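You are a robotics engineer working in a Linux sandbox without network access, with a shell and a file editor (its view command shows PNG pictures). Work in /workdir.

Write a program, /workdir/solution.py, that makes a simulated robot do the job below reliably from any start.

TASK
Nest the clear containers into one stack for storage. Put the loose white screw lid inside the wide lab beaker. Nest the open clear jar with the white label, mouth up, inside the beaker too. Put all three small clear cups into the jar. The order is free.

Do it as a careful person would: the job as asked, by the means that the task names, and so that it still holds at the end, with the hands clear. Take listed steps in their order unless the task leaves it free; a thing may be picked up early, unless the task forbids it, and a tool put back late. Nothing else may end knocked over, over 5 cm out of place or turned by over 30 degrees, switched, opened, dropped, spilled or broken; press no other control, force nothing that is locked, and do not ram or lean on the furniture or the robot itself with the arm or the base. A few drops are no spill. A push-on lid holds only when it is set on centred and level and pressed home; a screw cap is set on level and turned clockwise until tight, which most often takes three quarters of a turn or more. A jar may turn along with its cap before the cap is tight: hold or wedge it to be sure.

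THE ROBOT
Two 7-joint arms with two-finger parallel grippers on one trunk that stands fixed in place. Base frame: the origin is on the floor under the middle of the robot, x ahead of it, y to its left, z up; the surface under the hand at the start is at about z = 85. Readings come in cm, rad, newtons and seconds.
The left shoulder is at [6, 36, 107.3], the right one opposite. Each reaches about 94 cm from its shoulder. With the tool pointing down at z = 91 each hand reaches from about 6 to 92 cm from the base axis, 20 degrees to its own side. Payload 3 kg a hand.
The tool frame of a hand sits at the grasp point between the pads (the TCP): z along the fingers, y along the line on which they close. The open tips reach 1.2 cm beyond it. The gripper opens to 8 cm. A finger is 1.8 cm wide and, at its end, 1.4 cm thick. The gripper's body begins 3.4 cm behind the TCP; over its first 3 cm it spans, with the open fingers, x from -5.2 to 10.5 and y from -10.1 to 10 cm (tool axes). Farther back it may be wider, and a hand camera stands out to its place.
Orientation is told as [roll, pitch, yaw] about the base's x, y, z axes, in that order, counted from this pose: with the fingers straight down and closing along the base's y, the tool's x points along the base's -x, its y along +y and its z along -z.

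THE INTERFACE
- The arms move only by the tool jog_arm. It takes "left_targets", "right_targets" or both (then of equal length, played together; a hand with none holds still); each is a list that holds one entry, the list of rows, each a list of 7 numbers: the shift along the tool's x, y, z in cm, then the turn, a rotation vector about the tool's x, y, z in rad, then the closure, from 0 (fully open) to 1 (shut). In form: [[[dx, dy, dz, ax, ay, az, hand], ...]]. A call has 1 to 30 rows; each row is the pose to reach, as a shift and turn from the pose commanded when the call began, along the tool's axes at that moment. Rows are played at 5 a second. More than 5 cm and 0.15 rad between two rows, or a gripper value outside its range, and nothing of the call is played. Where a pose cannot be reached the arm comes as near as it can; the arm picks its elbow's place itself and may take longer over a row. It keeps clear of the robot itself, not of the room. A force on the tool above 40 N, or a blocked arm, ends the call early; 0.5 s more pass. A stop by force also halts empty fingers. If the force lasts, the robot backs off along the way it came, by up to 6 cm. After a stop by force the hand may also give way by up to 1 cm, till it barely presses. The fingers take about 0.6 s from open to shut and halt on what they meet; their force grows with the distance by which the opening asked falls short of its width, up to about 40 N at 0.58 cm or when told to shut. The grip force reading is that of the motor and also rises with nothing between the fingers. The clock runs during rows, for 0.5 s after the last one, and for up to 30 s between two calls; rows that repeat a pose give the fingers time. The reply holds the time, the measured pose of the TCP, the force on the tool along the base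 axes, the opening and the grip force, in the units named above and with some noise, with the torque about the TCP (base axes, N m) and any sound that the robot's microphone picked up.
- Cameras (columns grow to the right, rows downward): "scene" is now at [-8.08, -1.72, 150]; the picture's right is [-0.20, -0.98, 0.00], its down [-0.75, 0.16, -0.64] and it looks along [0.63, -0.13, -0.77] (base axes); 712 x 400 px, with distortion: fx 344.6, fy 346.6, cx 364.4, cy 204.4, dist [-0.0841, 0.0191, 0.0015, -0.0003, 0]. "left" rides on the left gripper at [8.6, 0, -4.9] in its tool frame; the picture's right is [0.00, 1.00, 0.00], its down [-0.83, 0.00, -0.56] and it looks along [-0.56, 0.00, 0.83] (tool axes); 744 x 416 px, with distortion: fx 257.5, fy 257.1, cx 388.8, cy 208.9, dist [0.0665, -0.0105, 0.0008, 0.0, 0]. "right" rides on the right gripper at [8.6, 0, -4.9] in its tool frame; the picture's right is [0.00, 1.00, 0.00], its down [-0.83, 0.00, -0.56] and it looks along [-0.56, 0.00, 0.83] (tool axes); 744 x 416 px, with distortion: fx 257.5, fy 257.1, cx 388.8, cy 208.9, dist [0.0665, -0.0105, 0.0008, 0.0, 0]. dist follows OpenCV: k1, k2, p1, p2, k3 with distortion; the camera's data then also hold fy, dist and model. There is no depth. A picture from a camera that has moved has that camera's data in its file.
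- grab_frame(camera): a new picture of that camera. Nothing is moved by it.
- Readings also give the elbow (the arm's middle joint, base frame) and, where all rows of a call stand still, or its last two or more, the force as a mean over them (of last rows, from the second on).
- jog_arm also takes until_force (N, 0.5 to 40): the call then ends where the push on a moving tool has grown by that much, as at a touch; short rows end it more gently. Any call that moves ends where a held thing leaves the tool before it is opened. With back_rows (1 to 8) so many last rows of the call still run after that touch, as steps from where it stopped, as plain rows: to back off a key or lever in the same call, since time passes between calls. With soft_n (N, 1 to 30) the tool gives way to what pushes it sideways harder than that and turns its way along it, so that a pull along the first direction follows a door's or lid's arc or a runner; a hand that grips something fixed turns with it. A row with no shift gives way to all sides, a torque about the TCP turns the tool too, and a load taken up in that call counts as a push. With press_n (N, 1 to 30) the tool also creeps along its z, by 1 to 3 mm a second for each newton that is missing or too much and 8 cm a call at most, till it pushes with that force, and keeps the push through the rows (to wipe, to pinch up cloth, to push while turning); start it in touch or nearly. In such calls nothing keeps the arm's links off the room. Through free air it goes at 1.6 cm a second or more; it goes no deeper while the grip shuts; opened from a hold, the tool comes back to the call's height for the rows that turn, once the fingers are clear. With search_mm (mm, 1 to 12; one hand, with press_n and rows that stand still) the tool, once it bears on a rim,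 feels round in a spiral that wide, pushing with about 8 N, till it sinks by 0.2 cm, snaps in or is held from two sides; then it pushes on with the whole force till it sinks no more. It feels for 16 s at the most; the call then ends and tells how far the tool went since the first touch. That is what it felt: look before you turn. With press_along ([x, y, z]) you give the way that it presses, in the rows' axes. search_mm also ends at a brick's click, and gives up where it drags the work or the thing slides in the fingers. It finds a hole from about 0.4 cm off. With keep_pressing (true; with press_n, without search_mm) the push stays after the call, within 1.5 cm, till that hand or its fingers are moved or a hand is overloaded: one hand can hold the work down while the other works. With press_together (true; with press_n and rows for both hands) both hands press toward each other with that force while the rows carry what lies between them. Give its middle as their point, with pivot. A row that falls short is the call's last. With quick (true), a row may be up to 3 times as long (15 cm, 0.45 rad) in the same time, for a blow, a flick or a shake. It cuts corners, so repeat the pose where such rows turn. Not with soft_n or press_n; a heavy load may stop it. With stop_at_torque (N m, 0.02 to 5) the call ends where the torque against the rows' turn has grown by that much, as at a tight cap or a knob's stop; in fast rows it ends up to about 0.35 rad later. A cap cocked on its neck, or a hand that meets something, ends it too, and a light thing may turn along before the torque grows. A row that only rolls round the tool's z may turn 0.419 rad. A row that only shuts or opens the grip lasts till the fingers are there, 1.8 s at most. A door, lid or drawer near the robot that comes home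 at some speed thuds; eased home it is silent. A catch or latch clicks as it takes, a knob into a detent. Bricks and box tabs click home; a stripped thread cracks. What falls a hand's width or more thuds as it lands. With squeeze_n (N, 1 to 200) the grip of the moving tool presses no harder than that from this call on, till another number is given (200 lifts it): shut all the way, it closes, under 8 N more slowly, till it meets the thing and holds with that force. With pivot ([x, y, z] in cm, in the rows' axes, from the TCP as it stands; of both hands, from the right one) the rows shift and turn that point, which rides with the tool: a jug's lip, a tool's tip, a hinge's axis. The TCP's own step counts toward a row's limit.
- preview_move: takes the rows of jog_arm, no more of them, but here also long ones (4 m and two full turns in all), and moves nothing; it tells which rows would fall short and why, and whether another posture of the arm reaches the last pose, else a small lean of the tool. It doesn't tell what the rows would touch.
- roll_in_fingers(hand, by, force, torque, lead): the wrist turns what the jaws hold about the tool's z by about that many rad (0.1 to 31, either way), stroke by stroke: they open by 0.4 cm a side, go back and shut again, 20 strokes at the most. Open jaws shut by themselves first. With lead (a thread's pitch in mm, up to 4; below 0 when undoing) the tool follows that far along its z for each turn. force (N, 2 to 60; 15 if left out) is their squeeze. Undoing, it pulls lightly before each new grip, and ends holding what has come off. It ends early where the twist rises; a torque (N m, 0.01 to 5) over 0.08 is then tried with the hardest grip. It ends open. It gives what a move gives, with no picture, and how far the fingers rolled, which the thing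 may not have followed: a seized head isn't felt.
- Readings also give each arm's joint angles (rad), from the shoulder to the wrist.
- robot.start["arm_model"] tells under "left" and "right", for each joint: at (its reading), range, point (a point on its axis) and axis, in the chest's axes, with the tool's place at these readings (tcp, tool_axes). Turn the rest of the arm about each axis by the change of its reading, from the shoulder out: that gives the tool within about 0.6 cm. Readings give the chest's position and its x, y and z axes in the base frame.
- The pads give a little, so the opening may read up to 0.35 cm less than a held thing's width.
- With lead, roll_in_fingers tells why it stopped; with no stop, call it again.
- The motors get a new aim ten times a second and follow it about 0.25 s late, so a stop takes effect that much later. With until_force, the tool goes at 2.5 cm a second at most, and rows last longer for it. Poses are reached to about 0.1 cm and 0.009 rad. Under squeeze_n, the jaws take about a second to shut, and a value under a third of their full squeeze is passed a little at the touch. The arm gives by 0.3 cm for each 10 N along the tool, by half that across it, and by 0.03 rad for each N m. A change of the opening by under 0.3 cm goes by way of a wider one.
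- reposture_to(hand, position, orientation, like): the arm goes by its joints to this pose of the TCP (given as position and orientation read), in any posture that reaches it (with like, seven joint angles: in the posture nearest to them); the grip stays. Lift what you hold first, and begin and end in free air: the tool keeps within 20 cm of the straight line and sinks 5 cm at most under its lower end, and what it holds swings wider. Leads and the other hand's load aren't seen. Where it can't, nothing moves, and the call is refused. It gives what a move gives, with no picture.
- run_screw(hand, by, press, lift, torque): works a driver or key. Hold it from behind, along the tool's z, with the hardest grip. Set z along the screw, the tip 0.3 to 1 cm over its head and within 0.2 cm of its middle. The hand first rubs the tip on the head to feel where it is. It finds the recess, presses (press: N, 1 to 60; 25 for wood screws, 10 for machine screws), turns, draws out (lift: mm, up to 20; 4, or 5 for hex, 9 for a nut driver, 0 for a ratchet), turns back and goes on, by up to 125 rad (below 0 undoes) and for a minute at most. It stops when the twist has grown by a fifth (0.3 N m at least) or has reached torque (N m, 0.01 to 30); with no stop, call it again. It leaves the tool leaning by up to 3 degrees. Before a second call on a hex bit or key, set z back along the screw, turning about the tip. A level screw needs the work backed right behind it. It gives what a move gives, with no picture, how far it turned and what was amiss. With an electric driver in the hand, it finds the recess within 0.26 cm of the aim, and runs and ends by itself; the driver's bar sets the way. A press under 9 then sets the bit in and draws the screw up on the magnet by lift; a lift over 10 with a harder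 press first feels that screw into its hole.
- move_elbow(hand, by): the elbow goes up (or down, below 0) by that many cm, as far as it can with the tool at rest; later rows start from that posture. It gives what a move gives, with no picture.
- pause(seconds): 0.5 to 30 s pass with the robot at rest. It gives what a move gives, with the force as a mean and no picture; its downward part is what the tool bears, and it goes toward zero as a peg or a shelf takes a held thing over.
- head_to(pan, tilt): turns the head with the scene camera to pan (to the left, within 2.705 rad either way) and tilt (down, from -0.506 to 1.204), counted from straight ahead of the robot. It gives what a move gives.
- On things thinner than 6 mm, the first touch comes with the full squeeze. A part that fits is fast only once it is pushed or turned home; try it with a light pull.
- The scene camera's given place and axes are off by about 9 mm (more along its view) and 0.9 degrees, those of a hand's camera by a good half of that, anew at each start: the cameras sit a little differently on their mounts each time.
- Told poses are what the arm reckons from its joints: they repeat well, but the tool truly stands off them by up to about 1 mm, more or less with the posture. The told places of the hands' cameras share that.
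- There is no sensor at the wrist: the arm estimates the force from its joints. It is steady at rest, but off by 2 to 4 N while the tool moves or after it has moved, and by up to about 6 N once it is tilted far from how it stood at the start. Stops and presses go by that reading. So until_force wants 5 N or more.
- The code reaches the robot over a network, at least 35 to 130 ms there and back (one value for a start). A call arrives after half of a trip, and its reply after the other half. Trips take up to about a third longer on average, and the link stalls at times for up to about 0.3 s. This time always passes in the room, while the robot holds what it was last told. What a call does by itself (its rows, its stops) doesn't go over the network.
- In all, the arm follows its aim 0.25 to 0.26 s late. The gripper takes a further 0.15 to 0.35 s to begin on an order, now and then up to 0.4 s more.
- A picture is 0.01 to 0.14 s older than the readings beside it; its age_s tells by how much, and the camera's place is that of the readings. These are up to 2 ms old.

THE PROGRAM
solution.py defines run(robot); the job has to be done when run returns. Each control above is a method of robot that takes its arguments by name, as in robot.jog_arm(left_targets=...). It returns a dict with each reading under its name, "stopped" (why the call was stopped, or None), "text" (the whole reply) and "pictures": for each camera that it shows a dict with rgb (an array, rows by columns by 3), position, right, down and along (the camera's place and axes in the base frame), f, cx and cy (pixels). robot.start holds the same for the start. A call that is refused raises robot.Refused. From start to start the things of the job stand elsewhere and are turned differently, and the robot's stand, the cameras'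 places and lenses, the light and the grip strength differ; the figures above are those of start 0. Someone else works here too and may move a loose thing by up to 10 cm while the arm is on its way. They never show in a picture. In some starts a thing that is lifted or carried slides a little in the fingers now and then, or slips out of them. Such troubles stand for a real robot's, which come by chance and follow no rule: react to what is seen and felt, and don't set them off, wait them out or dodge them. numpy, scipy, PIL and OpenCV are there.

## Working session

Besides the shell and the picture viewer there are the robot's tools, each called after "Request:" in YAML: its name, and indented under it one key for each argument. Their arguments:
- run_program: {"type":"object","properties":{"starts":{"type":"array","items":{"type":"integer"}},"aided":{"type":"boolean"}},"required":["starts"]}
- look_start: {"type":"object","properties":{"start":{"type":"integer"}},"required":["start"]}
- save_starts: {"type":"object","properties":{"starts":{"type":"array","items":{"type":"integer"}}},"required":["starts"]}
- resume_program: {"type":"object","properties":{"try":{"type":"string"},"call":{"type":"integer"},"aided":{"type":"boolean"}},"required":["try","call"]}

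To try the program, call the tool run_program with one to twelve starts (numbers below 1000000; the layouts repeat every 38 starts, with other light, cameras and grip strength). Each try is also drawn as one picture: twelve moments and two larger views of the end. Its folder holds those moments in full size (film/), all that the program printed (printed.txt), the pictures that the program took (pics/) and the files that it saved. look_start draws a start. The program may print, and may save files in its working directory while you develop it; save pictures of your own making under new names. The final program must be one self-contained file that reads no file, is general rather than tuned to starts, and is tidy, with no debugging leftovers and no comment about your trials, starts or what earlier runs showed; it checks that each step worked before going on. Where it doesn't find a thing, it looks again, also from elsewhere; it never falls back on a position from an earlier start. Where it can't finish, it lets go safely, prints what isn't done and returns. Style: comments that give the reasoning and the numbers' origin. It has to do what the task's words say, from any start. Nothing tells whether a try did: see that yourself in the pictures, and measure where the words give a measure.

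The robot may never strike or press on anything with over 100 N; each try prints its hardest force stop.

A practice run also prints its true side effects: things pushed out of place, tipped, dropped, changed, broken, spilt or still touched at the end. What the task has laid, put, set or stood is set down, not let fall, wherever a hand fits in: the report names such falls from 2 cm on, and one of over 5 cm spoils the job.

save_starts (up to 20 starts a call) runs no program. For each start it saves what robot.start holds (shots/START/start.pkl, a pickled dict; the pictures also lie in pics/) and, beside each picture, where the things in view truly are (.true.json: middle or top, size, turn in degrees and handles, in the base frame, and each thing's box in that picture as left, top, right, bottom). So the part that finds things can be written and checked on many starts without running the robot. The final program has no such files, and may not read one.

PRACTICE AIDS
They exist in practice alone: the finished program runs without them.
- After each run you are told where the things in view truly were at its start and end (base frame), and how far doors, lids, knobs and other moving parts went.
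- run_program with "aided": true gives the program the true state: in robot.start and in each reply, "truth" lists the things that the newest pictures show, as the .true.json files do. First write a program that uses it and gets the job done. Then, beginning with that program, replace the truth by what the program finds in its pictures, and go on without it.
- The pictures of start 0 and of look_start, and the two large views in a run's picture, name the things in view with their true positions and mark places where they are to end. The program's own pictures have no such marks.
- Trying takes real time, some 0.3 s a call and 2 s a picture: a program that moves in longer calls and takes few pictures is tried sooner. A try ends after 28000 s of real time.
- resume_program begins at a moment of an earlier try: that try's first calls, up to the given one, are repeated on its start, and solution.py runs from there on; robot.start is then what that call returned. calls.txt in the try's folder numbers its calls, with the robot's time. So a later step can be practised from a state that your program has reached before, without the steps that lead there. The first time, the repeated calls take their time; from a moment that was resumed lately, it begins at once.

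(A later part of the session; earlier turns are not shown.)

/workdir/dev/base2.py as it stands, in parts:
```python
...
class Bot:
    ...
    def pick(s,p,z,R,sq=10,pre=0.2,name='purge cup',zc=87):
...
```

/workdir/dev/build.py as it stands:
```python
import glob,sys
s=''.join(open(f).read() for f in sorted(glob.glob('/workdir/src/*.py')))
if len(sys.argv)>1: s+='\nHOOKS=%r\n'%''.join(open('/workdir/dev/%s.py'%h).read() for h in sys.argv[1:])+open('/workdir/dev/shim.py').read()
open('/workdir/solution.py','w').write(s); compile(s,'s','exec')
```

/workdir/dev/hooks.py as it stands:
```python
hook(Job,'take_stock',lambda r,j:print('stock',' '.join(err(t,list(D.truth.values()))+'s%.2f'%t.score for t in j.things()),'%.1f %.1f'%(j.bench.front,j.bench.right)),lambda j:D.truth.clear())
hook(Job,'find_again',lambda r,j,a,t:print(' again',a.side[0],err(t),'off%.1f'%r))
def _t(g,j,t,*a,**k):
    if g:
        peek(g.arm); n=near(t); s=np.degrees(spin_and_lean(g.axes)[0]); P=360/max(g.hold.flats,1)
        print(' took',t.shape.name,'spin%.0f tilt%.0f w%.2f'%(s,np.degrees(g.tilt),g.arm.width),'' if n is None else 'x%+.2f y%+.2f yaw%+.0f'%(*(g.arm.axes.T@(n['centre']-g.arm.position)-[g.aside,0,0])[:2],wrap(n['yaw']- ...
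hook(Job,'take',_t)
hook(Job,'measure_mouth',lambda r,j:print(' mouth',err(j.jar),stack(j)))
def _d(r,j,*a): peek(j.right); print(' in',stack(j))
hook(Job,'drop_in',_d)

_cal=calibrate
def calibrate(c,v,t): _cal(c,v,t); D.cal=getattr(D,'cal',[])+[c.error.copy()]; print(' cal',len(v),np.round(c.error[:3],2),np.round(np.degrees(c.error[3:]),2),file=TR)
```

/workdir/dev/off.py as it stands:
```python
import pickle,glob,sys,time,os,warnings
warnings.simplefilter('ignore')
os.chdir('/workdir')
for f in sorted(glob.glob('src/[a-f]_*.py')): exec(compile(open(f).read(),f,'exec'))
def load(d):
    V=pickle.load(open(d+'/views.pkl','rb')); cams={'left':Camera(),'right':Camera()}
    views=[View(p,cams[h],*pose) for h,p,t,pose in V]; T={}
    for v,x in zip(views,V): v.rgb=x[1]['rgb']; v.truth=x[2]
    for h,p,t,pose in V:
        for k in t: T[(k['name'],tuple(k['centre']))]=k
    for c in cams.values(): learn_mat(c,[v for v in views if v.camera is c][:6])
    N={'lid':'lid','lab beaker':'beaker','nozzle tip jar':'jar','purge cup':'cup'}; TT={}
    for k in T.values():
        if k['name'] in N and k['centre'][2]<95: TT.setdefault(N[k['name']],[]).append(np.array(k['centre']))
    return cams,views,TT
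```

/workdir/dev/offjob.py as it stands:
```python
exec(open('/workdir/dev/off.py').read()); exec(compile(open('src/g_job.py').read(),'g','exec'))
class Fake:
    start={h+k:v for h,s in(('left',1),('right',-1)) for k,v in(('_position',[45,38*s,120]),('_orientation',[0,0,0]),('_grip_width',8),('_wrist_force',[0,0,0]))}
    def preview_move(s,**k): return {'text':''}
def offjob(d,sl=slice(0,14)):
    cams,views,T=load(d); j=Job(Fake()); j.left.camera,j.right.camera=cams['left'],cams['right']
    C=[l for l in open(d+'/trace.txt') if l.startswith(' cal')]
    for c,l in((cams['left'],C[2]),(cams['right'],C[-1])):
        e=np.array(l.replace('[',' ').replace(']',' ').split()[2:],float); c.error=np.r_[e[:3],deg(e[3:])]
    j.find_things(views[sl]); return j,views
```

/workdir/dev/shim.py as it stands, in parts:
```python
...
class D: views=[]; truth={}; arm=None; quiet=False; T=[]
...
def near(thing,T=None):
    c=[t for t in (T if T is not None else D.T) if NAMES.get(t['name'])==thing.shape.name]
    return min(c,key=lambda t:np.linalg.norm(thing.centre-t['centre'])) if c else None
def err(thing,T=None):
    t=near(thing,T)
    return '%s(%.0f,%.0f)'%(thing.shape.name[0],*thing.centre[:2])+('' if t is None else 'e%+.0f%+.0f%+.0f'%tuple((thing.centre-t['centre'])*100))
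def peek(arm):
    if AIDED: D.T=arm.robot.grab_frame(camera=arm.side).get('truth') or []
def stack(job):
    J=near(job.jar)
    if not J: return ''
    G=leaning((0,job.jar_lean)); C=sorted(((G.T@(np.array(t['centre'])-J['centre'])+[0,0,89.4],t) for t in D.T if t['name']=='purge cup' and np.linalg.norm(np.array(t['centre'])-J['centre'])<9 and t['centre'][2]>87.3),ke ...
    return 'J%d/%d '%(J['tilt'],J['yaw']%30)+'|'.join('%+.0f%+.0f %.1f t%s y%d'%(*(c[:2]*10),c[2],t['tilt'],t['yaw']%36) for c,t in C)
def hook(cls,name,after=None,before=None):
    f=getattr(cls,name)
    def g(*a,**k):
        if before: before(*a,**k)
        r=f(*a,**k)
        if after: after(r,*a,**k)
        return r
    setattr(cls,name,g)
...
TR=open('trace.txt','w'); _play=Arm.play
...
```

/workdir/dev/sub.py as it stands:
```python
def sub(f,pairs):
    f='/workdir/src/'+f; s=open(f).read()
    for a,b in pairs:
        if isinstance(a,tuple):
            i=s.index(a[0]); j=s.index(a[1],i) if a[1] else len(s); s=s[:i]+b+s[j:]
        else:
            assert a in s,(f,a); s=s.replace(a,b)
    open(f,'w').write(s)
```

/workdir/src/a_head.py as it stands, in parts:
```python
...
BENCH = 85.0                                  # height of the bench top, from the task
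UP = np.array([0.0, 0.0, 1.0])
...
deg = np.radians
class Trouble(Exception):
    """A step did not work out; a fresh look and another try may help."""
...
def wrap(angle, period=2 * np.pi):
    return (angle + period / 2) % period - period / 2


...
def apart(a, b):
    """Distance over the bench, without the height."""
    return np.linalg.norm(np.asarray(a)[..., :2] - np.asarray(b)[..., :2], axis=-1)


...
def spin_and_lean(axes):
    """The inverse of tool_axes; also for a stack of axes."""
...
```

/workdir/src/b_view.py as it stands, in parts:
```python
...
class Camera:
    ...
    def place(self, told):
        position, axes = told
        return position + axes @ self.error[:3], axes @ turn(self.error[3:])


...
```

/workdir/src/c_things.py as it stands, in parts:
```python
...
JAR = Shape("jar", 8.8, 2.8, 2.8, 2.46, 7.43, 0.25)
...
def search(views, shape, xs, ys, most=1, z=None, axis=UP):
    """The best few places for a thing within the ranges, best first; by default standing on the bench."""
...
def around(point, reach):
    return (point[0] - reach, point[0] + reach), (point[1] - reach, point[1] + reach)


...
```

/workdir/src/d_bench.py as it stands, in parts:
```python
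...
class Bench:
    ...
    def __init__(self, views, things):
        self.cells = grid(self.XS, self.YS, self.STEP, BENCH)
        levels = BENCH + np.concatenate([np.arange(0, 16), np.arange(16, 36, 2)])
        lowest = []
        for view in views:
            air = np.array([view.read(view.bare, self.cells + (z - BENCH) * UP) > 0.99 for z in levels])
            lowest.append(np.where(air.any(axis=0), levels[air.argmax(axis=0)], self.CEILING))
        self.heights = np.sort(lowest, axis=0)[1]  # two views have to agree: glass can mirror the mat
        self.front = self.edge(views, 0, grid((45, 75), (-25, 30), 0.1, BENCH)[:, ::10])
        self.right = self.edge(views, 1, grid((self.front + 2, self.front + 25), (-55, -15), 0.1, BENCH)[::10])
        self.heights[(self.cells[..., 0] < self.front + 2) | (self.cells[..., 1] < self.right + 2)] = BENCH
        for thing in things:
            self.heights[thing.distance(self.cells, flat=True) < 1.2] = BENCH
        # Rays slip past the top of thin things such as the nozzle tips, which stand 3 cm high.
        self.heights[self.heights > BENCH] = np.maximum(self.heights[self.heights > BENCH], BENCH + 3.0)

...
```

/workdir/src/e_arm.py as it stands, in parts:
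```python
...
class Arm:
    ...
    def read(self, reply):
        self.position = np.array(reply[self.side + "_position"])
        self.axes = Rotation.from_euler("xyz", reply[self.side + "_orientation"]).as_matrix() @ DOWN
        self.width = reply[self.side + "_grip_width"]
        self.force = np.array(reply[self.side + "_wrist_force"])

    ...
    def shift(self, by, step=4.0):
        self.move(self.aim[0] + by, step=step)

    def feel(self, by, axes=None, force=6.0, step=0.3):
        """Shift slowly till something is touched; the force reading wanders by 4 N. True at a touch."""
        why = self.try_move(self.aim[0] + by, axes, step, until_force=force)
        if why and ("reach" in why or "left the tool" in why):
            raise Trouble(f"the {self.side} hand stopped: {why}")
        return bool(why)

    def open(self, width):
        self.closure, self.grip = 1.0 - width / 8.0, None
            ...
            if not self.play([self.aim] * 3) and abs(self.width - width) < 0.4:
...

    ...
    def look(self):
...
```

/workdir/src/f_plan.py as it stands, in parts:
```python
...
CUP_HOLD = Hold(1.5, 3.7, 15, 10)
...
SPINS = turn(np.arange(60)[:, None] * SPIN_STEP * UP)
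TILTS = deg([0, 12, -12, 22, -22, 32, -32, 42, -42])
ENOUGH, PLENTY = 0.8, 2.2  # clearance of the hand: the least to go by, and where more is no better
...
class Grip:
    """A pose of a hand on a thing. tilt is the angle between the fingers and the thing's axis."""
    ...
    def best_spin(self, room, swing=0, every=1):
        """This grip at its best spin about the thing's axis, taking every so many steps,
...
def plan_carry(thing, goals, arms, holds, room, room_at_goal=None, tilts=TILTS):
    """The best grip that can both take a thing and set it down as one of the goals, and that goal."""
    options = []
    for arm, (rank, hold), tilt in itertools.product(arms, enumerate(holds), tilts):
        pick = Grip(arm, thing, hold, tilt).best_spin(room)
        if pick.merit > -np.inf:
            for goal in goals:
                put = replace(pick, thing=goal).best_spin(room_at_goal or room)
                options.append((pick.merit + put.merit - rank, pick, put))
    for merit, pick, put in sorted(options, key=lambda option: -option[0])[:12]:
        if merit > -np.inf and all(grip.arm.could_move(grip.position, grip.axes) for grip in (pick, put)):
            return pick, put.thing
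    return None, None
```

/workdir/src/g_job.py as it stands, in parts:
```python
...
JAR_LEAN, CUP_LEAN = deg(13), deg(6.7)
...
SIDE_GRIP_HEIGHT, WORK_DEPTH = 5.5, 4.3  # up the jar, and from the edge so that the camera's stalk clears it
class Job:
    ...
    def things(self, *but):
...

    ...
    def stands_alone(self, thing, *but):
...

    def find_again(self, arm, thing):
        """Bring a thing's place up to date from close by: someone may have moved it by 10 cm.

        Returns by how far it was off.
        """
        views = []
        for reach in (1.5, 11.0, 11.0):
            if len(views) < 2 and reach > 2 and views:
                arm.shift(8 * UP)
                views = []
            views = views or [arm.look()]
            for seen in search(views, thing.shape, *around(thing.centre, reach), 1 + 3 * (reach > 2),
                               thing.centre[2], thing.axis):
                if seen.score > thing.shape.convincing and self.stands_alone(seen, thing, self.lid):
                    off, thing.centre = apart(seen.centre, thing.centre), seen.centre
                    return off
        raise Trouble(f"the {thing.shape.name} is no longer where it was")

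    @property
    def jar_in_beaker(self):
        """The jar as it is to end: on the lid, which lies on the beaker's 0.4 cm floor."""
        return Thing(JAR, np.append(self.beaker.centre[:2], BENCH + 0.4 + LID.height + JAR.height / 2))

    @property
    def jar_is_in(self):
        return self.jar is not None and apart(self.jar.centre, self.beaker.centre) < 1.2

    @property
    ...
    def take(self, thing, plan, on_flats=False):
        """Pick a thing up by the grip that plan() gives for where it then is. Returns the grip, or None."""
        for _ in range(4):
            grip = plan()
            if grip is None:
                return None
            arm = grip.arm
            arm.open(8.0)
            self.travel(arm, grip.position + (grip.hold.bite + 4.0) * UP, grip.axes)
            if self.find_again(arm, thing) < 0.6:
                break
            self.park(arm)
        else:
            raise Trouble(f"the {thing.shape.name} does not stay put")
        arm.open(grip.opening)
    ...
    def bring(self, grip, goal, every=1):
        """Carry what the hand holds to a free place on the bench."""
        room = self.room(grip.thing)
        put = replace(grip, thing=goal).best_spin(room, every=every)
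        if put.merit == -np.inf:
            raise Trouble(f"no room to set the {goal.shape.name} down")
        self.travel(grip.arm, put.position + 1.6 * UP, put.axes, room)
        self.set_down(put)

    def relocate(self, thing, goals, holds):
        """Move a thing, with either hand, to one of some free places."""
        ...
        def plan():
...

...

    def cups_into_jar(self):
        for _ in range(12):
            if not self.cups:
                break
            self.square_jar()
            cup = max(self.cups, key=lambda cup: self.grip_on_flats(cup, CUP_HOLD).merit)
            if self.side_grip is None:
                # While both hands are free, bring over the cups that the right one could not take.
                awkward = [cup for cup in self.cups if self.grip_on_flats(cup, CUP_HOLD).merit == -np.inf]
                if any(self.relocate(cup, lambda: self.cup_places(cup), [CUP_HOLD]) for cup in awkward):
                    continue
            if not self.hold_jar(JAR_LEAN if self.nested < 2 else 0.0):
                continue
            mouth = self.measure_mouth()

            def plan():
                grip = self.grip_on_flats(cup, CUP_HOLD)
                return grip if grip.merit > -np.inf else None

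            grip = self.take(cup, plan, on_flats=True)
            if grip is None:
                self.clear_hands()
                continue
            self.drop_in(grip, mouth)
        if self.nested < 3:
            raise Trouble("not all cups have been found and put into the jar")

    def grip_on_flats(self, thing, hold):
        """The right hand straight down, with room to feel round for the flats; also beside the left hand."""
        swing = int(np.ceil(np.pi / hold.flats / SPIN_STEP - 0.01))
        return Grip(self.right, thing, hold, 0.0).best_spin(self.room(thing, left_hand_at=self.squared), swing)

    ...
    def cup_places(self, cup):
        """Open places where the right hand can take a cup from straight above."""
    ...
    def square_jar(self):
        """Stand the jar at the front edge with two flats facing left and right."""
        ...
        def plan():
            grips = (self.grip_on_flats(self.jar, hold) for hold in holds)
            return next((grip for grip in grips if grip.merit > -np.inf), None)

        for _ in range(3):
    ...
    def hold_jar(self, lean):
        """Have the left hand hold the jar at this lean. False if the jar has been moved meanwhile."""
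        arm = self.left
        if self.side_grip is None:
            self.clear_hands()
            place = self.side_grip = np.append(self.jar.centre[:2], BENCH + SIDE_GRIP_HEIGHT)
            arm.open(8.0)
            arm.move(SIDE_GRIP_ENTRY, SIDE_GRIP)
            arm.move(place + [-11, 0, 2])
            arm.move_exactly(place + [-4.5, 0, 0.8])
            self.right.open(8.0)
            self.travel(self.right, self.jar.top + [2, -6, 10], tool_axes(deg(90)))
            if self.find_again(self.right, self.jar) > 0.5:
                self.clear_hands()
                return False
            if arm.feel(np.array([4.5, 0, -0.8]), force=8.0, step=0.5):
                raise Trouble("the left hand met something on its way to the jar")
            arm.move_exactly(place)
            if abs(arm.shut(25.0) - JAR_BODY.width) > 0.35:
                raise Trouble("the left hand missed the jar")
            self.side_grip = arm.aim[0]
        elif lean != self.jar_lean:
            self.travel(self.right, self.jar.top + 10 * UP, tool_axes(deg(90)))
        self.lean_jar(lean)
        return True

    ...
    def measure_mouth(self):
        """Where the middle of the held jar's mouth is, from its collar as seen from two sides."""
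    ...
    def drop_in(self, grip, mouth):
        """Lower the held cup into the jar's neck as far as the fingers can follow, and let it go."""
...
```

```bash
cd /workdir && python3 - <<'E'
exec(open('dev/sub.py').read())
sub('d_bench.py',[("""        # Rays slip past the top of thin things""","""        # A flat top keeps a roof over it that no ray passes. So a low thing that is 5 cm broad, such as
        # the sponge, is taken to be as high as its lowest quarter.
        low = (self.heights > BENCH) & (self.heights < BENCH + 12)
        blobs = ndimage.label(low)[0]
        for number in np.unique(blobs[ndimage.binary_erosion(low, np.ones((10, 10)))]):
            blob = blobs == number
            self.heights[blob] = np.minimum(self.heights[blob], np.percentile(self.heights[blob], 25))
        # Rays slip past the top of thin things""")])
sub('f_plan.py',[("TILTS = deg([0, 12, -12, 22, -22, 32, -32, 42, -42])","TILTS = deg([0, 10, -10, 17, -17, 22, -22, 27, -27, 33, -33, 42, -42])")])
sub('g_job.py',[(("    def find_again(self, arm, thing):","    @property\n    def jar_in_beaker"),'''    def find_again(self, arm, thing):
        """Bring a thing's place up to date from close by, and return by how far it was off.

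        Someone may have moved it by 10 cm, so if it is not at its place, look wider from higher up.
        """
        for rise, reach, most in ((0, 1.5, 1), (8, 11.0, 4)):
            arm.shift(rise * UP)
            for seen in search([arm.look()], thing.shape, *around(thing.centre, reach), most,
                               thing.centre[2], thing.axis):
                if seen.score > thing.shape.convincing and self.stands_alone(seen, thing, self.lid):
                    off, thing.centre = apart(seen.centre, thing.centre), seen.centre
                    return off + rise
        raise Trouble(f"the {thing.shape.name} is no longer where it was")

'''),
(("    def cups_into_jar(self):","    def grip_on_flats"),'''    def cups_into_jar(self):
        for _ in range(12):
            if not self.cups:
                break
            self.square_jar()
            handy = [cup for cup in self.cups if self.grip_on_flats(cup, CUP_HOLD)]
            if self.side_grip is None or not handy:
                # While both hands are free, bring over the cups that the right one could not take.
                if any(self.relocate(cup, lambda: self.cup_places(cup), [CUP_HOLD])
                       for cup in self.cups if cup not in handy):
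                    continue
            if not handy:
                raise Trouble("no hand can get at the cups that are left")
            if self.hold_jar(JAR_LEAN if self.nested < 2 else 0.0):
                mouth = self.measure_mouth()
                cup = max(handy, key=lambda cup: self.grip_on_flats(cup, CUP_HOLD).merit)
                grip = self.take(cup, lambda: self.grip_on_flats(cup, CUP_HOLD), on_flats=True)
                if grip:
                    self.drop_in(grip, mouth)
        if self.nested < 3:
            raise Trouble("not all cups have been found and put into the jar")

'''),
("""            grip = plan()
            if grip is None:
                return None
""","""            grip = plan()
            if not grip:
                return None
"""),
("""            grips = (self.grip_on_flats(self.jar, hold) for hold in holds)
            return next((grip for grip in grips if grip.merit > -np.inf), None)
""","""            return next(filter(None, (self.grip_on_flats(self.jar, hold) for hold in holds)), None)
"""),
("        if put.merit == -np.inf:\n            raise","        if not put:\n            raise"),
("            if put.merit == -np.inf:\n                break","            if not put:\n                break"),
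("""            place = self.side_grip = np.append(self.jar.centre[:2], BENCH + SIDE_GRIP_HEIGHT)
""","""            place = self.side_grip = np.append(self.jar.centre[:2], BENCH + SIDE_GRIP_HEIGHT)
"""),
("""            if arm.feel(np.array([4.5, 0, -0.8]), force=8.0, step=0.5):
""","""            self.squared, place = self.jar.centre.copy(), np.append(self.jar.centre[:2], place[2])
            if arm.feel(place - arm.position, force=8.0, step=0.5):
"""),
])
sub('f_plan.py',[("""    @property
    def opening(self):""","""    def __bool__(self):
        return bool(self.merit > -np.inf)

    @property
    def opening(self):"""),
("        if pick.merit > -np.inf:\n","        if pick:\n")])
E
grep -n "arm.grip\|self.grip\|grip is\|grip else\|if grip" src/*.py | cut -c1-150; python3 dev/build.py hooks
```

```text
src/e_arm.py:12:        self.grip = None  # the Grip by which it holds something
src/e_arm.py:24:        return self.grip is not None and self.width > 1.0
src/e_arm.py:28:        return np.vstack([hand_points(self.width)] + ([self.grip.load()] if self.grip else []))
src/e_arm.py:111:        self.closure, self.grip = 1.0 - width / 8.0, None
src/g_job.py:36:        if self.side_grip is not None:
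src/g_job.py:137:        wanted = min(ends) if arm.grip or apart(start[0], goal[0]) < 3 else max(min(ends), 102.0)
src/g_job.py:146:                        arm.move(place, turned, step=3.0 if arm.grip else 4.5)
src/g_job.py:153:        if arm.grip and abs(arm.width - arm.grip.hold.width) > 0.4:
src/g_job.py:154:            raise Trouble(f"the {arm.grip.thing.shape.name} slipped in the fingers")
src/g_job.py:183:        arm.grip, grip.aside = grip, (grip.position - arm.position) @ arm.axes[:, 0]
src/g_job.py:203:        arm, thing = put.arm, put.arm.grip.thing
src/g_job.py:234:        if grip:
src/g_job.py:237:        return grip is not None
src/g_job.py:249:        if grip is None:
src/g_job.py:283:            handy = [cup for cup in self.cups if self.grip_on_flats(cup, CUP_HOLD)]
src/g_job.py:284:            if self.side_grip is None or not handy:
src/g_job.py:293:                cup = max(handy, key=lambda cup: self.grip_on_flats(cup, CUP_HOLD).merit)
src/g_job.py:294:                grip = self.take(cup, lambda: self.grip_on_flats(cup, CUP_HOLD), on_flats=True)
src/g_job.py:295:                if grip:
src/g_job.py:335:        if self.squared is not None and (self.side_grip is not None or apart(self.squared, self.jar.centre) < 0.5):
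src/g_job.py:342:            return next(filter(None, (self.grip_on_flats(self.jar, hold) for hold in holds)), None)
src/g_job.py:348:            if grip:
src/g_job.py:375:        if self.side_grip is None:
src/g_job.py:412:        if self.side_grip is not None:
src/g_job.py:490:                grip, arm.grip = arm.grip, replace(arm.grip, hold=replace(arm.grip.hold, width=arm.width))
src/g_job.py:496:            arm.grip = None
```

```bash
cd /workdir && sed -i 's/return off + rise/return off/' src/g_job.py && python3 - <<'E'
exec(open('dev/sub.py').read())
open('dev/hooks.py','w').write('''def _s(r,j):
    T=list(D.truth.values()); print('stock',' '.join(err(t,T)+'s%.0f'%(100*t.score) for t in j.things()))
hook(Job,'take_stock',_s,lambda j:D.truth.clear())
def _a(r,j,a,t):
    n=near(t)
    if r>0.35 or (n and apart(n['centre'],t.centre)>0.3): print(' again',a.side[0],err(t),'off%.1f'%r)
hook(Job,'find_again',_a)
def _t(g,j,t,*a,**k):
    if g:
        peek(g.arm); n=near(t); s=np.degrees(spin_and_lean(g.axes)[0]); P=360/max(g.hold.flats,1)
        print(' %d'%g.arm.robot.calls,t.shape.name,g.arm.side[0],'t%.0f'%np.degrees(g.tilt),'' if n is None or not k.get('on_flats') else 'yaw%+.0f'%wrap(n['yaw']-s-(15 if t.shape is JAR else 0),P),end=';')
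hook(Job,'take',_t)
def _m(r,j):
    n=near(j.jar)
    if n and np.abs(n['centre']-j.jar.centre).max()>0.1: print(' mouth',err(j.jar),end=';')
hook(Job,'measure_mouth',_m)
def _d(r,j,*a): peek(j.right); print(' in',' '.join(x.split()[-3] for x in stack(j).split('|') if len(x.split())>3))
hook(Job,'drop_in',_d)
_cal=calibrate
def calibrate(c,v,t): _cal(c,v,t); D.cal=getattr(D,'cal',[])+[c.error.copy()]; print(' cal',len(v),np.round(c.error[:3],2),np.round(np.degrees(c.error[3:]),2),file=TR)
''')
E
python3 dev/build.py hooks
```

```text
(no output)
```

Request:
run_program:
  starts: [15,6,1,8,26,19]
  aided: true

```text
start 15: the program ran to its end; ended at 635 s after 421 calls; force stops 0; side effects: none; picture: runs/057_start15/film.png
truly, at the start (base frame, cm): lid middle [71.0, -3.0, 85.7], turned -90.0 degrees; lab beaker middle [75.6, 10.7, 89.7], turned 45.0 degrees; nozzle tip jar middle [87.0, 9.0, 89.4], turned -90.0 degrees; purge cup middle [86.0, 2.2, 87.0], turned -144.0 degrees; purge cup middle [80.6, -32.7, 87.0], turned -17.0 degrees; purge cup middle [88.6, -11.8, 87.0], turned -15.0 degrees; nozzle tip middle [84.0, 24.5, 86.5], turned -90.0 degrees; nozzle tip middle [84.0, 28.0, 86.5], turned -90.0 degrees; nozzle tip middle [84.0, 21.0, 86.5], turned -90.0 degrees
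truly, at the end (base frame, cm): lid middle [75.6, 10.7, 86.1], turned -96.0 degrees; lab beaker middle [75.6, 10.7, 89.7], turned 45.0 degrees; nozzle tip jar middle [69.8, -5.7, 89.4], turned -45.0 degrees; purge cup middle [86.0, 2.2, 87.0], turned -144.0 degrees; purge cup middle [70.2, -6.3, 87.6], turned -14.0 degrees; purge cup middle [88.6, -11.8, 87.0], turned -15.0 degrees
truly, parts that move: lab balance tare button slides from 0 (shut) to 2 (open) mm: -0 at the start, -0 to -0 on the way, -0 at the end; lab balance side door slides from 0 (shut) to 108 (open) mm: 0 at the start, 0 to 0 on the way, 0 at the end; white print button slides from 0 (shut) to 4 (open) mm: -0 at the start, -0 to -0 on the way, -0 at the end; printer power switch turns from 0 (shut) to 90 (open) degrees: 90 at the start, 90 to 90 on the way, 90 at the end; degreaser spray bottle trigger turns from 0 (shut) to 20 (open) degrees: -0 at the start, -0 to -0 on the way, -0 at the end
stock l(71,-3)e+7+6+5s76 b(76,11)e+14+10+5s69 j(87,9)e+1+6+0s75 c(89,-12)e+16+2+0s82 c(86,2)e+15+6+0s75 c(81,-33)e+14-5+0s57
 100 lid l t0 ; 138 jar l t27 ; 174 jar r t0 yaw-0; 253 cup r t0 yaw+1; in 87.6
Looking again: no hand can get at the cups that are left
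stock l(76,11)e+6+4+5s64 b(76,11)e+14+12+5s67 j(70,-6)e+7+4+0s64 c(89,-12)e+20+2+0s81 c(86,2)e+17+6+0s80
Looking again: no hand can get at the cups that are left
stock l(76,11)e+6+4+5s66 b(76,11)e+14+12+5s67 j(70,-6)e+5+2+0s64 c(86,2)e+13+2+0s81 c(89,-12)e+18+4+0s79
Looking again: no hand can get at the cups that are left
stock l(76,11)e+4+2+5s64 b(76,11)e+14+10+5s70 j(70,-6)e+5+2+0s64 c(89,-12)e+20+2+0s83 c(86,2)e+15-0+0s81
Looking again: no hand can get at the cups that are left
Not done: only 1 of the 3 cups are in the jar; the jar is not in the beaker

start 6: the program ran to its end; ended at 798 s after 528 calls; force stops 0; side effects: none; picture: runs/057_start6/film.png
truly, at the start (base frame, cm): lid middle [71.0, 2.0, 85.7], turned -90.0 degrees; lab beaker middle [83.2, 3.5, 89.7], turned 19.0 degrees; nozzle tip jar middle [75.9, 33.2, 89.4], turned 9.0 degrees; purge cup middle [77.2, 20.0, 87.0], turned -163.0 degrees; purge cup middle [94.0, -28.1, 87.0], turned 19.0 degrees; purge cup middle [69.7, -13.2, 87.0], turned 98.0 degrees
truly, at the end (base frame, cm): lid middle [83.4, 3.5, 86.1], turned -90.0 degrees; lab beaker middle [83.3, 3.5, 89.7], turned 19.0 degrees; nozzle tip jar middle [83.6, 3.6, 91.3], turned 15.0 degrees; purge cup middle [83.4, 3.2, 89.3], turned 149.0 degrees; purge cup middle [83.4, 3.4, 92.5], turned 58.0 degrees; purge cup middle [83.6, 3.6, 95.2], turned 24.0 degrees
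truly, parts that move: lab balance tare button slides from 0 (shut) to 2 (open) mm: -0 at the start, -0 to -0 on the way, -0 at the end; lab balance side door slides from 0 (shut) to 108 (open) mm: 0 at the start, 0 to 0 on the way, 0 at the end; white print button slides from 0 (shut) to 4 (open) mm: -0 at the start, -0 to -0 on the way, -0 at the end; printer power switch turns from 0 (shut) to 90 (open) degrees: 90 at the start, 90 to 90 on the way, 90 at the end; degreaser spray bottle trigger turns from 0 (shut) to 20 (open) degrees: -0 at the start, -0 to -0 on the way, -0 at the end
stock l(71,2)e-10+6+5s76 b(83,4)e+7+12+5s67 j(76,33)e-13+6+0s67 c(70,-13)e-6+3+0s84 c(77,20)e-6+14+0s80 c(94,-28)e-4-1+0s63
 101 lid l t22 ; 136 jar l t0 ; 172 jar r t0 yaw-0; 214 cup l t27 ; 251 cup r t33 ; 319 cup r t0 yaw+2; in 87.5
 368 cup r t0 yaw+2; in 87.5 91.2
 417 cup r t0 yaw+4; in 87.4 90.6 93.1
 462 jar l t22 ;stock b(83,4)e+1+6+5s62 j(83,4)e-18+3+0s60
Done.

start 1: the program ran to its end; ended at 901 s after 583 calls; force stops 0; side effects: tip jar is still touched; picture: runs/057_start1/film.png
truly, at the start (base frame, cm): lid middle [71.0, 2.0, 85.7], turned -90.0 degrees; lab beaker middle [74.0, 15.7, 89.7], turned 42.0 degrees; nozzle tip jar middle [80.5, -5.7, 89.4], turned 80.0 degrees; purge cup middle [78.5, 1.2, 87.0], turned -98.0 degrees; purge cup middle [88.7, -5.5, 87.0], turned 103.0 degrees; purge cup middle [88.7, 4.3, 87.0], turned -6.0 degrees
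truly, at the end (base frame, cm): lid middle [74.0, 15.6, 86.1], turned -108.0 degrees; lab beaker middle [74.0, 15.7, 89.7], turned 42.0 degrees; nozzle tip jar middle [69.8, -7.1, 89.9], turned 165.0 degrees; purge cup middle [90.4, -27.7, 86.7], turned 131.0 degrees; purge cup middle [69.7, -7.5, 90.6], turned 87.0 degrees; purge cup middle [69.7, -7.3, 88.0], turned -131.0 degrees; sponge middle [86.0, -16.0, 86.6]; alcohol bottle middle [96.0, -2.0, 91.4], turned -90.0 degrees; lid middle [96.0, -2.0, 97.3], turned -90.0 degrees; nozzle tip middle [84.0, 22.5, 86.5], turned -90.0 degrees; degreaser spray bottle middle [102.0, -22.0, 96.2], turned 110.0 degrees; nozzle tip middle [84.0, 26.0, 86.5], turned -90.0 degrees; nozzle tip middle [84.0, 29.5, 86.5], turned -90.0 degrees; white print button middle [104.0, 13.5, 96.6], slid to -0.0 (shut 0.0, open 0.4); nozzle tip middle [84.0, 33.0, 86.5], turned -90.0 degrees; label printer middle [106.3, 15.5, 90.5], turned -90.0 degrees
truly, parts that move: lab balance tare button slides from 0 (shut) to 2 (open) mm: -0 at the start, -0 to -0 on the way, -0 at the end; lab balance side door slides from 0 (shut) to 108 (open) mm: 0 at the start, 0 to 0 on the way, 0 at the end; white print button slides from 0 (shut) to 4 (open) mm: -0 at the start, -0 to -0 on the way, -0 at the end; printer power switch turns from 0 (shut) to 90 (open) degrees: 90 at the start, 90 to 90 on the way, 90 at the end; degreaser spray bottle trigger turns from 0 (shut) to 20 (open) degrees: -0 at the start, -0 to -0 on the way, -0 at the end
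stock l(71,2)e-12-1+5s77 b(74,16)e-3+7+5s69 j(80,-6)e-15-0+0s74 c(89,4)e-7-4+0s81 c(78,1)e-8-3+0s70 c(89,-6)e-7-3+0s65
 96 lid l t0 ; 131 jar r t10 ; 166 jar r t0 yaw+1; 203 cup l t33 ; 235 cup r t10 ;Looking again: the right hand stopped: stopped in row 1 (right hand): the held thing left the tool; the commanded pose is now the measured one
Looking again: the cup slipped in the fingers
stock l(74,16)e-16-3+5s65 b(74,16)e-3+5+5s68 j(70,-6)e-11-2+0s65 c(73,-23)e-4-11+0s79 c(89,-6)e-9-3+0s78
 311 cup r t33 ; again r j(73,-0)e-6-3+0 off7.0
 369 jar r t0 yaw+0;Looking again: the jar slipped in the fingers
stock l(74,16)e-14-1+5s65 b(74,16)e-1+7+5s66 j(74,1)e-9-0+0s73 c(73,-23)e-4-7+0s80 c(81,-27)e-3-11+0s64
 456 jar r t0 yaw-1; 530 cup r t0 yaw+0; in 87.6
 mouth j(70,-7)e-7+4+11; 574 cup r t0 yaw-0; in 87.6 90.2
Looking again: not all cups have been found and put into the jar
Not done: only 2 of the 3 cups are in the jar; the jar is not in the beaker

start 8: the program ran to its end; ended at 805 s after 546 calls; force stops 0; side effects: tip jar is still touched; picture: runs/057_start8/film.png
truly, at the start (base frame, cm): lid middle [71.0, 2.0, 85.7], turned -90.0 degrees; lab beaker middle [71.6, 20.3, 89.7], turned 161.0 degrees; nozzle tip jar middle [88.6, -6.3, 89.4], turned 90.0 degrees; purge cup middle [77.2, -0.8, 87.0], turned 10.0 degrees; purge cup middle [89.3, 1.5, 87.0], turned -74.0 degrees; purge cup middle [75.9, -11.7, 87.0], turned 82.0 degrees
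truly, at the end (base frame, cm): lab beaker middle [71.6, 20.3, 89.7], turned 161.0 degrees; nozzle tip jar middle [69.8, 0.1, 89.4], turned 45.0 degrees; purge cup middle [69.8, -0.2, 87.5], turned 79.0 degrees; purge cup middle [89.3, 1.5, 87.0], turned -74.0 degrees; purge cup middle [69.8, 0.0, 90.2], turned -58.0 degrees; alcohol bottle middle [96.0, -2.0, 91.4], turned -90.0 degrees; lid middle [96.0, -2.0, 97.3], turned -90.0 degrees; sponge middle [86.0, -16.0, 86.6]; white print button middle [104.0, 13.5, 96.6], slid to -0.0 (shut 0.0, open 0.4); label printer middle [106.3, 15.5, 90.5], turned -90.0 degrees; degreaser spray bottle middle [102.0, -22.0, 96.2], turned 110.0 degrees; printer power switch middle [107.5, 19.5, 97.0], turned to 90.0 degrees (shut 0.0, open 90.0); label printer cord middle [118.3, 3.3, 85.7]; degreaser spray bottle trigger middle [103.0, -24.9, 103.0], turned to -0.0 degrees (shut 0.0, open 20.0); label printer plug middle [125.3, 1.0, 91.0], turned -90.0 degrees; lab balance side door middle [106.3, 31.8, 104.2], slid to 0.0 (shut 0.0, open 10.8)
truly, parts that move: lab balance tare button slides from 0 (shut) to 2 (open) mm: -0 at the start, -0 to -0 on the way, -0 at the end; lab balance side door slides from 0 (shut) to 108 (open) mm: 0 at the start, 0 to 0 on the way, 0 at the end; white print button slides from 0 (shut) to 4 (open) mm: -0 at the start, -0 to -0 on the way, -0 at the end; printer power switch turns from 0 (shut) to 90 (open) degrees: 90 at the start, 90 to 90 on the way, 90 at the end; degreaser spray bottle trigger turns from 0 (shut) to 20 (open) degrees: -0 at the start, -0 to -0 on the way, -0 at the end
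stock l(71,2)e-10-5+5s74 b(71,20)e-27+2+5s69 j(88,-6)e-11-2+0s64 c(76,-12)e-3-8+0s82 c(77,-1)e-2-9+0s72 c(89,1)e-3-10+0s68
 102 lid l t0 ;Looking again: the left hand stopped: stopped in row 7 (left hand): the held thing left the tool; the commanded pose is now the measured one
Looking again: the lid slipped in the fingers
stock l(71,6)e-13-4+5s76 b(71,20)e-27+2+5s67 j(88,-6)e-11-2+0s63 c(76,-12)e-3-12+0s82 c(80,4)e-9-10+0s75 c(89,1)e+3-12+0s67
 181 lid l t0 ; 219 jar r t33 ; 254 jar r t0 yaw+1;Looking again: the jar slipped in the fingers
stock l(71,20)e-11-6+5s67 b(71,20)e-27+2+5s67 j(70,0)e-11-5+0s61 c(76,-12)e-3-6+0s79 c(80,4)e-11-6+0s76 c(89,1)e-3-10+0s73
 342 jar r t0 yaw+1; 386 cup l t33 ; 455 cup r t0 yaw+6; in 87.6
 508 cup r t0 yaw+0; in 87.4 90.1
Looking again: the left hand stopped: stopped in row 1 (left hand): the arm was blocked (forearm on something outside); the commanded pose is now the measured one
Not done: only 2 of the 3 cups are in the jar; the jar is not in the beaker

start 26: the program ran to its end; ended at 686 s after 469 calls; force stops 0; side effects: none; picture: runs/057_start26/film.png
truly, at the start (base frame, cm): lid middle [71.0, -3.0, 85.7], turned -90.0 degrees; lab beaker middle [76.0, 7.2, 89.7], turned -90.0 degrees; nozzle tip jar middle [77.5, 16.1, 89.4], turned 32.0 degrees; purge cup middle [79.3, -0.7, 87.0], turned -59.0 degrees; purge cup middle [71.3, -26.3, 87.0], turned -57.0 degrees; purge cup middle [67.5, -33.5, 87.0], turned -13.0 degrees; sponge middle [86.0, -21.0, 86.6]
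truly, at the end (base frame, cm): lid middle [76.0, 6.9, 86.1], turned -93.0 degrees; lab beaker middle [76.0, 7.2, 89.7], turned -90.0 degrees; nozzle tip jar middle [69.7, -5.8, 89.4], turned 15.0 degrees; purge cup middle [79.3, -0.7, 87.0], turned -59.0 degrees; purge cup middle [69.5, -6.5, 87.5], turned 145.0 degrees; purge cup middle [67.5, -33.5, 87.0], turned -13.0 degrees
truly, parts that move: lab balance tare button slides from 0 (shut) to 2 (open) mm: -0 at the start, -0 to -0 on the way, -0 at the end; lab balance side door slides from 0 (shut) to 108 (open) mm: 0 at the start, 0 to 0 on the way, 0 at the end; white print button slides from 0 (shut) to 4 (open) mm: -0 at the start, -0 to -0 on the way, -0 at the end; printer power switch turns from 0 (shut) to 90 (open) degrees: 90 at the start, 90 to 90 on the way, 90 at the end; degreaser spray bottle trigger turns from 0 (shut) to 20 (open) degrees: -0 at the start, -0 to -0 on the way, -0 at the end
stock l(71,-3)e-14-9+5s71 b(76,7)e-9-30+5s54 j(77,16)e-13-11+0s59 c(71,-27)e-10-24+0s81 c(79,-1)e-8-13+0s76
 102 lid l t0 ; again l b(76,7)e-6-34+5 off0.1
 137 jar l t-10 ; 176 jar r t0 yaw-1; again r c(75,-30)e-9+5+0 off5.2
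 237 cup r t0 ;Looking again: the right hand stopped: stopped in row 9 (right hand): the held thing left the tool; the commanded pose is now the measured one
stock l(76,7)e-12-4+5s59 b(76,7)e-11-26+5s56 j(70,-6)e-19-9+0s62 c(73,-22)e-11-21+0s85 c(79,-1)e-10-11+0s79
 348 cup r t0 yaw+0; in 87.6
Looking again: no hand can get at the cups that are left
stock l(76,7)e-10-6+5s59 b(76,7)e-9-28+5s57 j(70,-6)e-19-13+0s59 c(79,-1)e-6-11+0s73
Looking again: no hand can get at the cups that are left
stock l(76,7)e-10-6+5s59 b(76,7)e-9-26+5s59 j(70,-6)e-19-11+0s60 c(79,-1)e-10-9+0s77
Looking again: no hand can get at the cups that are left
Not done: only 1 of the 3 cups are in the jar; the jar is not in the beaker

start 19: the program ran to its end; ended at 770 s after 510 calls; force stops 0; side effects: none; picture: runs/057_start19/film.png
truly, at the start (base frame, cm): lid middle [61.0, -8.0, 85.7], turned -90.0 degrees; lab beaker middle [59.7, 13.4, 89.7], turned 7.0 degrees; nozzle tip jar middle [64.0, 3.2, 89.4], turned 157.0 degrees; purge cup middle [67.5, -7.4, 87.0], turned 6.0 degrees; purge cup middle [64.9, -25.1, 87.0], turned 107.0 degrees; purge cup middle [58.8, -26.1, 87.0], turned 69.0 degrees; nozzle tip middle [74.0, 19.5, 86.5], turned -90.0 degrees; nozzle tip middle [74.0, 16.0, 86.5], turned -90.0 degrees; nozzle tip middle [74.0, 23.0, 86.5], turned -90.0 degrees; nozzle tip middle [74.0, 12.5, 86.5], turned -90.0 degrees; sponge middle [76.0, -26.0, 86.6]; lid middle [86.0, -12.0, 97.3], turned -90.0 degrees; lab balance tare button middle [84.4, 26.0, 91.1], slid to -0.0 (shut 0.0, open 0.2); degreaser spray bottle trigger middle [93.0, -34.9, 103.0], turned to -0.0 degrees (shut 0.0, open 20.0)
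truly, at the end (base frame, cm): lid middle [60.0, 13.4, 86.1], turned -114.0 degrees; lab beaker middle [59.7, 13.4, 89.7], turned 7.0 degrees; nozzle tip jar middle [59.8, 13.3, 91.3], turned 75.0 degrees; purge cup middle [59.9, 13.2, 96.0], turned 88.0 degrees; purge cup middle [59.9, 12.8, 89.3], turned 111.0 degrees; purge cup middle [59.8, 13.5, 93.3], turned 14.0 degrees; lot card middle [67.0, 50.0, 85.0], turned -86.0 degrees; pre-inked stamp middle [74.5, 47.0, 88.7], turned -85.0 degrees
truly, parts that move: lab balance tare button slides from 0 (shut) to 2 (open) mm: -0 at the start, -0 to -0 on the way, -0 at the end; degreaser spray bottle trigger turns from 0 (shut) to 20 (open) degrees: -0 at the start, -0 to -0 on the way, -0 at the end; lab balance side door slides from 0 (shut) to 108 (open) mm: 0 at the start, 0 to 0 on the way, 0 at the end; white print button slides from 0 (shut) to 4 (open) mm: -0 at the start, -0 to -0 on the way, -0 at the end; printer power switch turns from 0 (shut) to 90 (open) degrees: 90 at the start, 90 to 90 on the way, 90 at the end
stock l(61,-8)e-2+1+5s79 b(60,13)e+16+1+5s77 j(64,3)e-4+6+0s72 c(65,-25)e+1-5+0s86 c(67,-7)e-3+9+0s83 c(59,-26)e-0-6+0s75
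 105 lid l t0 ; 148 jar r t0 yaw-0; 188 cup r t10 ; mouth j(60,-4)e-6+15+9; 251 cup r t0 yaw+0; in 87.6
 mouth j(60,-4)e-2+15+9; 296 cup r t0 yaw+1; in 87.6 91.6
 349 cup r t0 yaw+2;Looking again: the last cup stands 2.2 cm out of the jar
stock l(60,13)e-8-0+5s61 b(60,13)e+17+1+5s74 j(60,-3)e+1+9+0s52
 445 jar l t0 ;stock b(60,13)e+19-1+5s70 j(60,13)e+3-1+0s62
Done.
```

```bash
cd /workdir && cat > dev/t15.py <<'E'
exec(open('/workdir/dev/offjob.py').read())
for d in ('runs/057_start15','runs/057_start26'):
  j,views=offjob(d,slice(-14,None)); j.squared=j.jar.centre.copy()
  for cup in j.cups:
    room=j.room(cup); G=j.cup_places(cup); print('cup',cup.centre.round(1),[g.centre[:2] for g in G])
    for a in j.arms:
        print(a.side,[np.round(Grip(a,cup,CUP_HOLD,t).best_spin(room).merit,1) for t in TILTS])
        for g in G[:1]: print('   put',[np.round(Grip(a,g,CUP_HOLD,t).best_spin(room).merit,1) for t in TILTS])
E
python3 dev/t15.py | sed 's/np.float64//g'; tail -12 runs/057_start8/trace.txt | cut -c1-150; grep -c . runs/057_start15/calls.txt; grep -n preview runs/057_start15/calls.txt | tail -3 | cut -c1-200
```

```text
cup [ 88.8 -11.8  87. ] [array([ 73.5, -23.6]), array([ 73.5, -25.6]), array([ 73.5, -27.6]), array([ 71.5, -25.6])]
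left [(-inf), (-inf), (-inf), (-inf), (-inf), (-inf), (-inf), (-inf), (-inf), (-inf), (-inf), (-inf), (-inf)]
   put [(-inf), (-inf), (-inf), (-inf), (-inf), (-inf), (-inf), (-inf), (-inf), (-inf), (-inf), (0.4), (0.9)]
right [(-inf), (-inf), (-inf), (-inf), (-inf), (-inf), (-inf), (-inf), (-inf), (-inf), (-inf), (-inf), (-inf)]
   put [(2.2), (1.9), (1.9), (1.8), (1.8), (1.6), (1.6), (1.5), (1.5), (1.3), (1.2), (1.0), (0.9)]
cup [86.1  2.2 87. ] [array([ 73.5, -23.6]), array([ 73.5, -25.6]), array([ 71.5, -25.6]), array([ 73.5, -27.6])]
left [(-inf), (-inf), (-inf), (-inf), (-inf), (-inf), (-inf), (0.9), (0.6), (-inf), (-inf), (-inf), (-inf)]
   put [(-inf), (-inf), (-inf), (-inf), (-inf), (-inf), (-inf), (-inf), (-inf), (-inf), (-inf), (0.4), (0.9)]
right [(-inf), (-inf), (-inf), (-inf), (-inf), (-inf), (-inf), (-inf), (-inf), (-inf), (-inf), (-inf), (-inf)]
   put [(2.2), (1.9), (1.9), (1.8), (1.8), (1.6), (1.6), (1.5), (1.5), (1.3), (1.2), (1.0), (0.9)]
cup [79.2 -0.8 87. ] [array([ 73.3, -23.9]), array([ 73.3, -21.9]), array([79.3, -9.9]), array([ 71.3, -23.9])]
left [(-inf), (-inf), (-inf), (-inf), (-inf), (-inf), (-inf), (-inf), (-inf), (-inf), (-inf), (-inf), (-inf)]
   put [(-inf), (-inf), (-inf), (-inf), (-inf), (-inf), (-inf), (-inf), (-inf), (-inf), (-inf), (0.1), (0.9)]
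right [(-inf), (-inf), (-inf), (-inf), (-inf), (-inf), (-inf), (-inf), (-inf), (-inf), (-inf), (-inf), (-inf)]
   put [(2.2), (1.9), (1.9), (1.8), (1.8), (1.6), (1.6), (1.5), (1.5), (1.3), (1.2), (0.5), (0.9)]
cup [ 67.4 -33.6  87. ] [array([ 69.3, -31.9]), array([ 69.3, -29.9]), array([ 71.3, -31.9]), array([ 71.3, -29.9])]
left [(-inf), (-inf), (-inf), (-inf), (-inf), (-inf), (-inf), (-inf), (-inf), (-inf), (-inf), (-inf), (-inf)]
   put [(-inf), (-inf), (-inf), (-inf), (-inf), (-inf), (-inf), (-inf), (-inf), (-inf), (-inf), (-inf), (-inf)]
right [(2.2), (1.9), (1.9), (1.8), (1.8), (1.6), (1.6), (1.5), (1.5), (1.3), (1.3), (1.1), (1.1)]
   put [(2.2), (1.9), (1.9), (1.8), (1.8), (1.6), (1.6), (1.5), (1.5), (1.3), (1.3), (1.1), (1.1)]
532 l 44.98 37.99 120.01 s0 l-0,-0 w7.99 f-0,-1,1 park<clear_hands<relocate 
535 l 45.00 38.08 119.92 s0 l-0,-0 w7.99 f-0,-1,2 open<take<relocate 
536 l 44.85 38.04 101.92 s0 l-1,-0 w7.99 f1,-1,2 travel<take<relocate 
537 l 89.20 1.46 101.81 s0 l42,-0 w7.99 f1,0,1 travel<take<relocate 
538 l 89.27 1.51 94.28 s0 l42,-0 w7.99 f0,-2,0 travel<take<relocate 
539 l 89.26 1.52 94.29 s0 l42,-0 w7.99 f-0,-1,0 shift<find_again<take 
540 l 89.26 1.52 94.30 s0 l42,-0 w7.99 f-0,-0,0 _look<find_again<take 
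542 l 89.26 1.53 94.29 s0 l42,-0 w5.58 f0,-0,0 open<take<relocate 
543 l 89.42 1.41 91.71 s0 l42,-0 w5.58 f-1,-1,0 move_exactly<take<relocate 
544 l 89.48 1.37 91.77 s0 l42,-0 w5.58 f-1,-0,0 move_exactly<take<relocate 
545 l 89.40 1.41 91.85 s1 l43,-1 w5.58 f0,-1,1 move_exactly<take<relocate 
546 l 89.57 1.30 92.04 s1 l43,-1 w5.58 f0,-2,-1 move_exactly<take<relocate stopped in row 1 (left hand): the arm was blocked (forearm o
421
119:119 192.7 s preview_move
120:120 192.8 s preview_move
121:121 192.8 s preview_move
```

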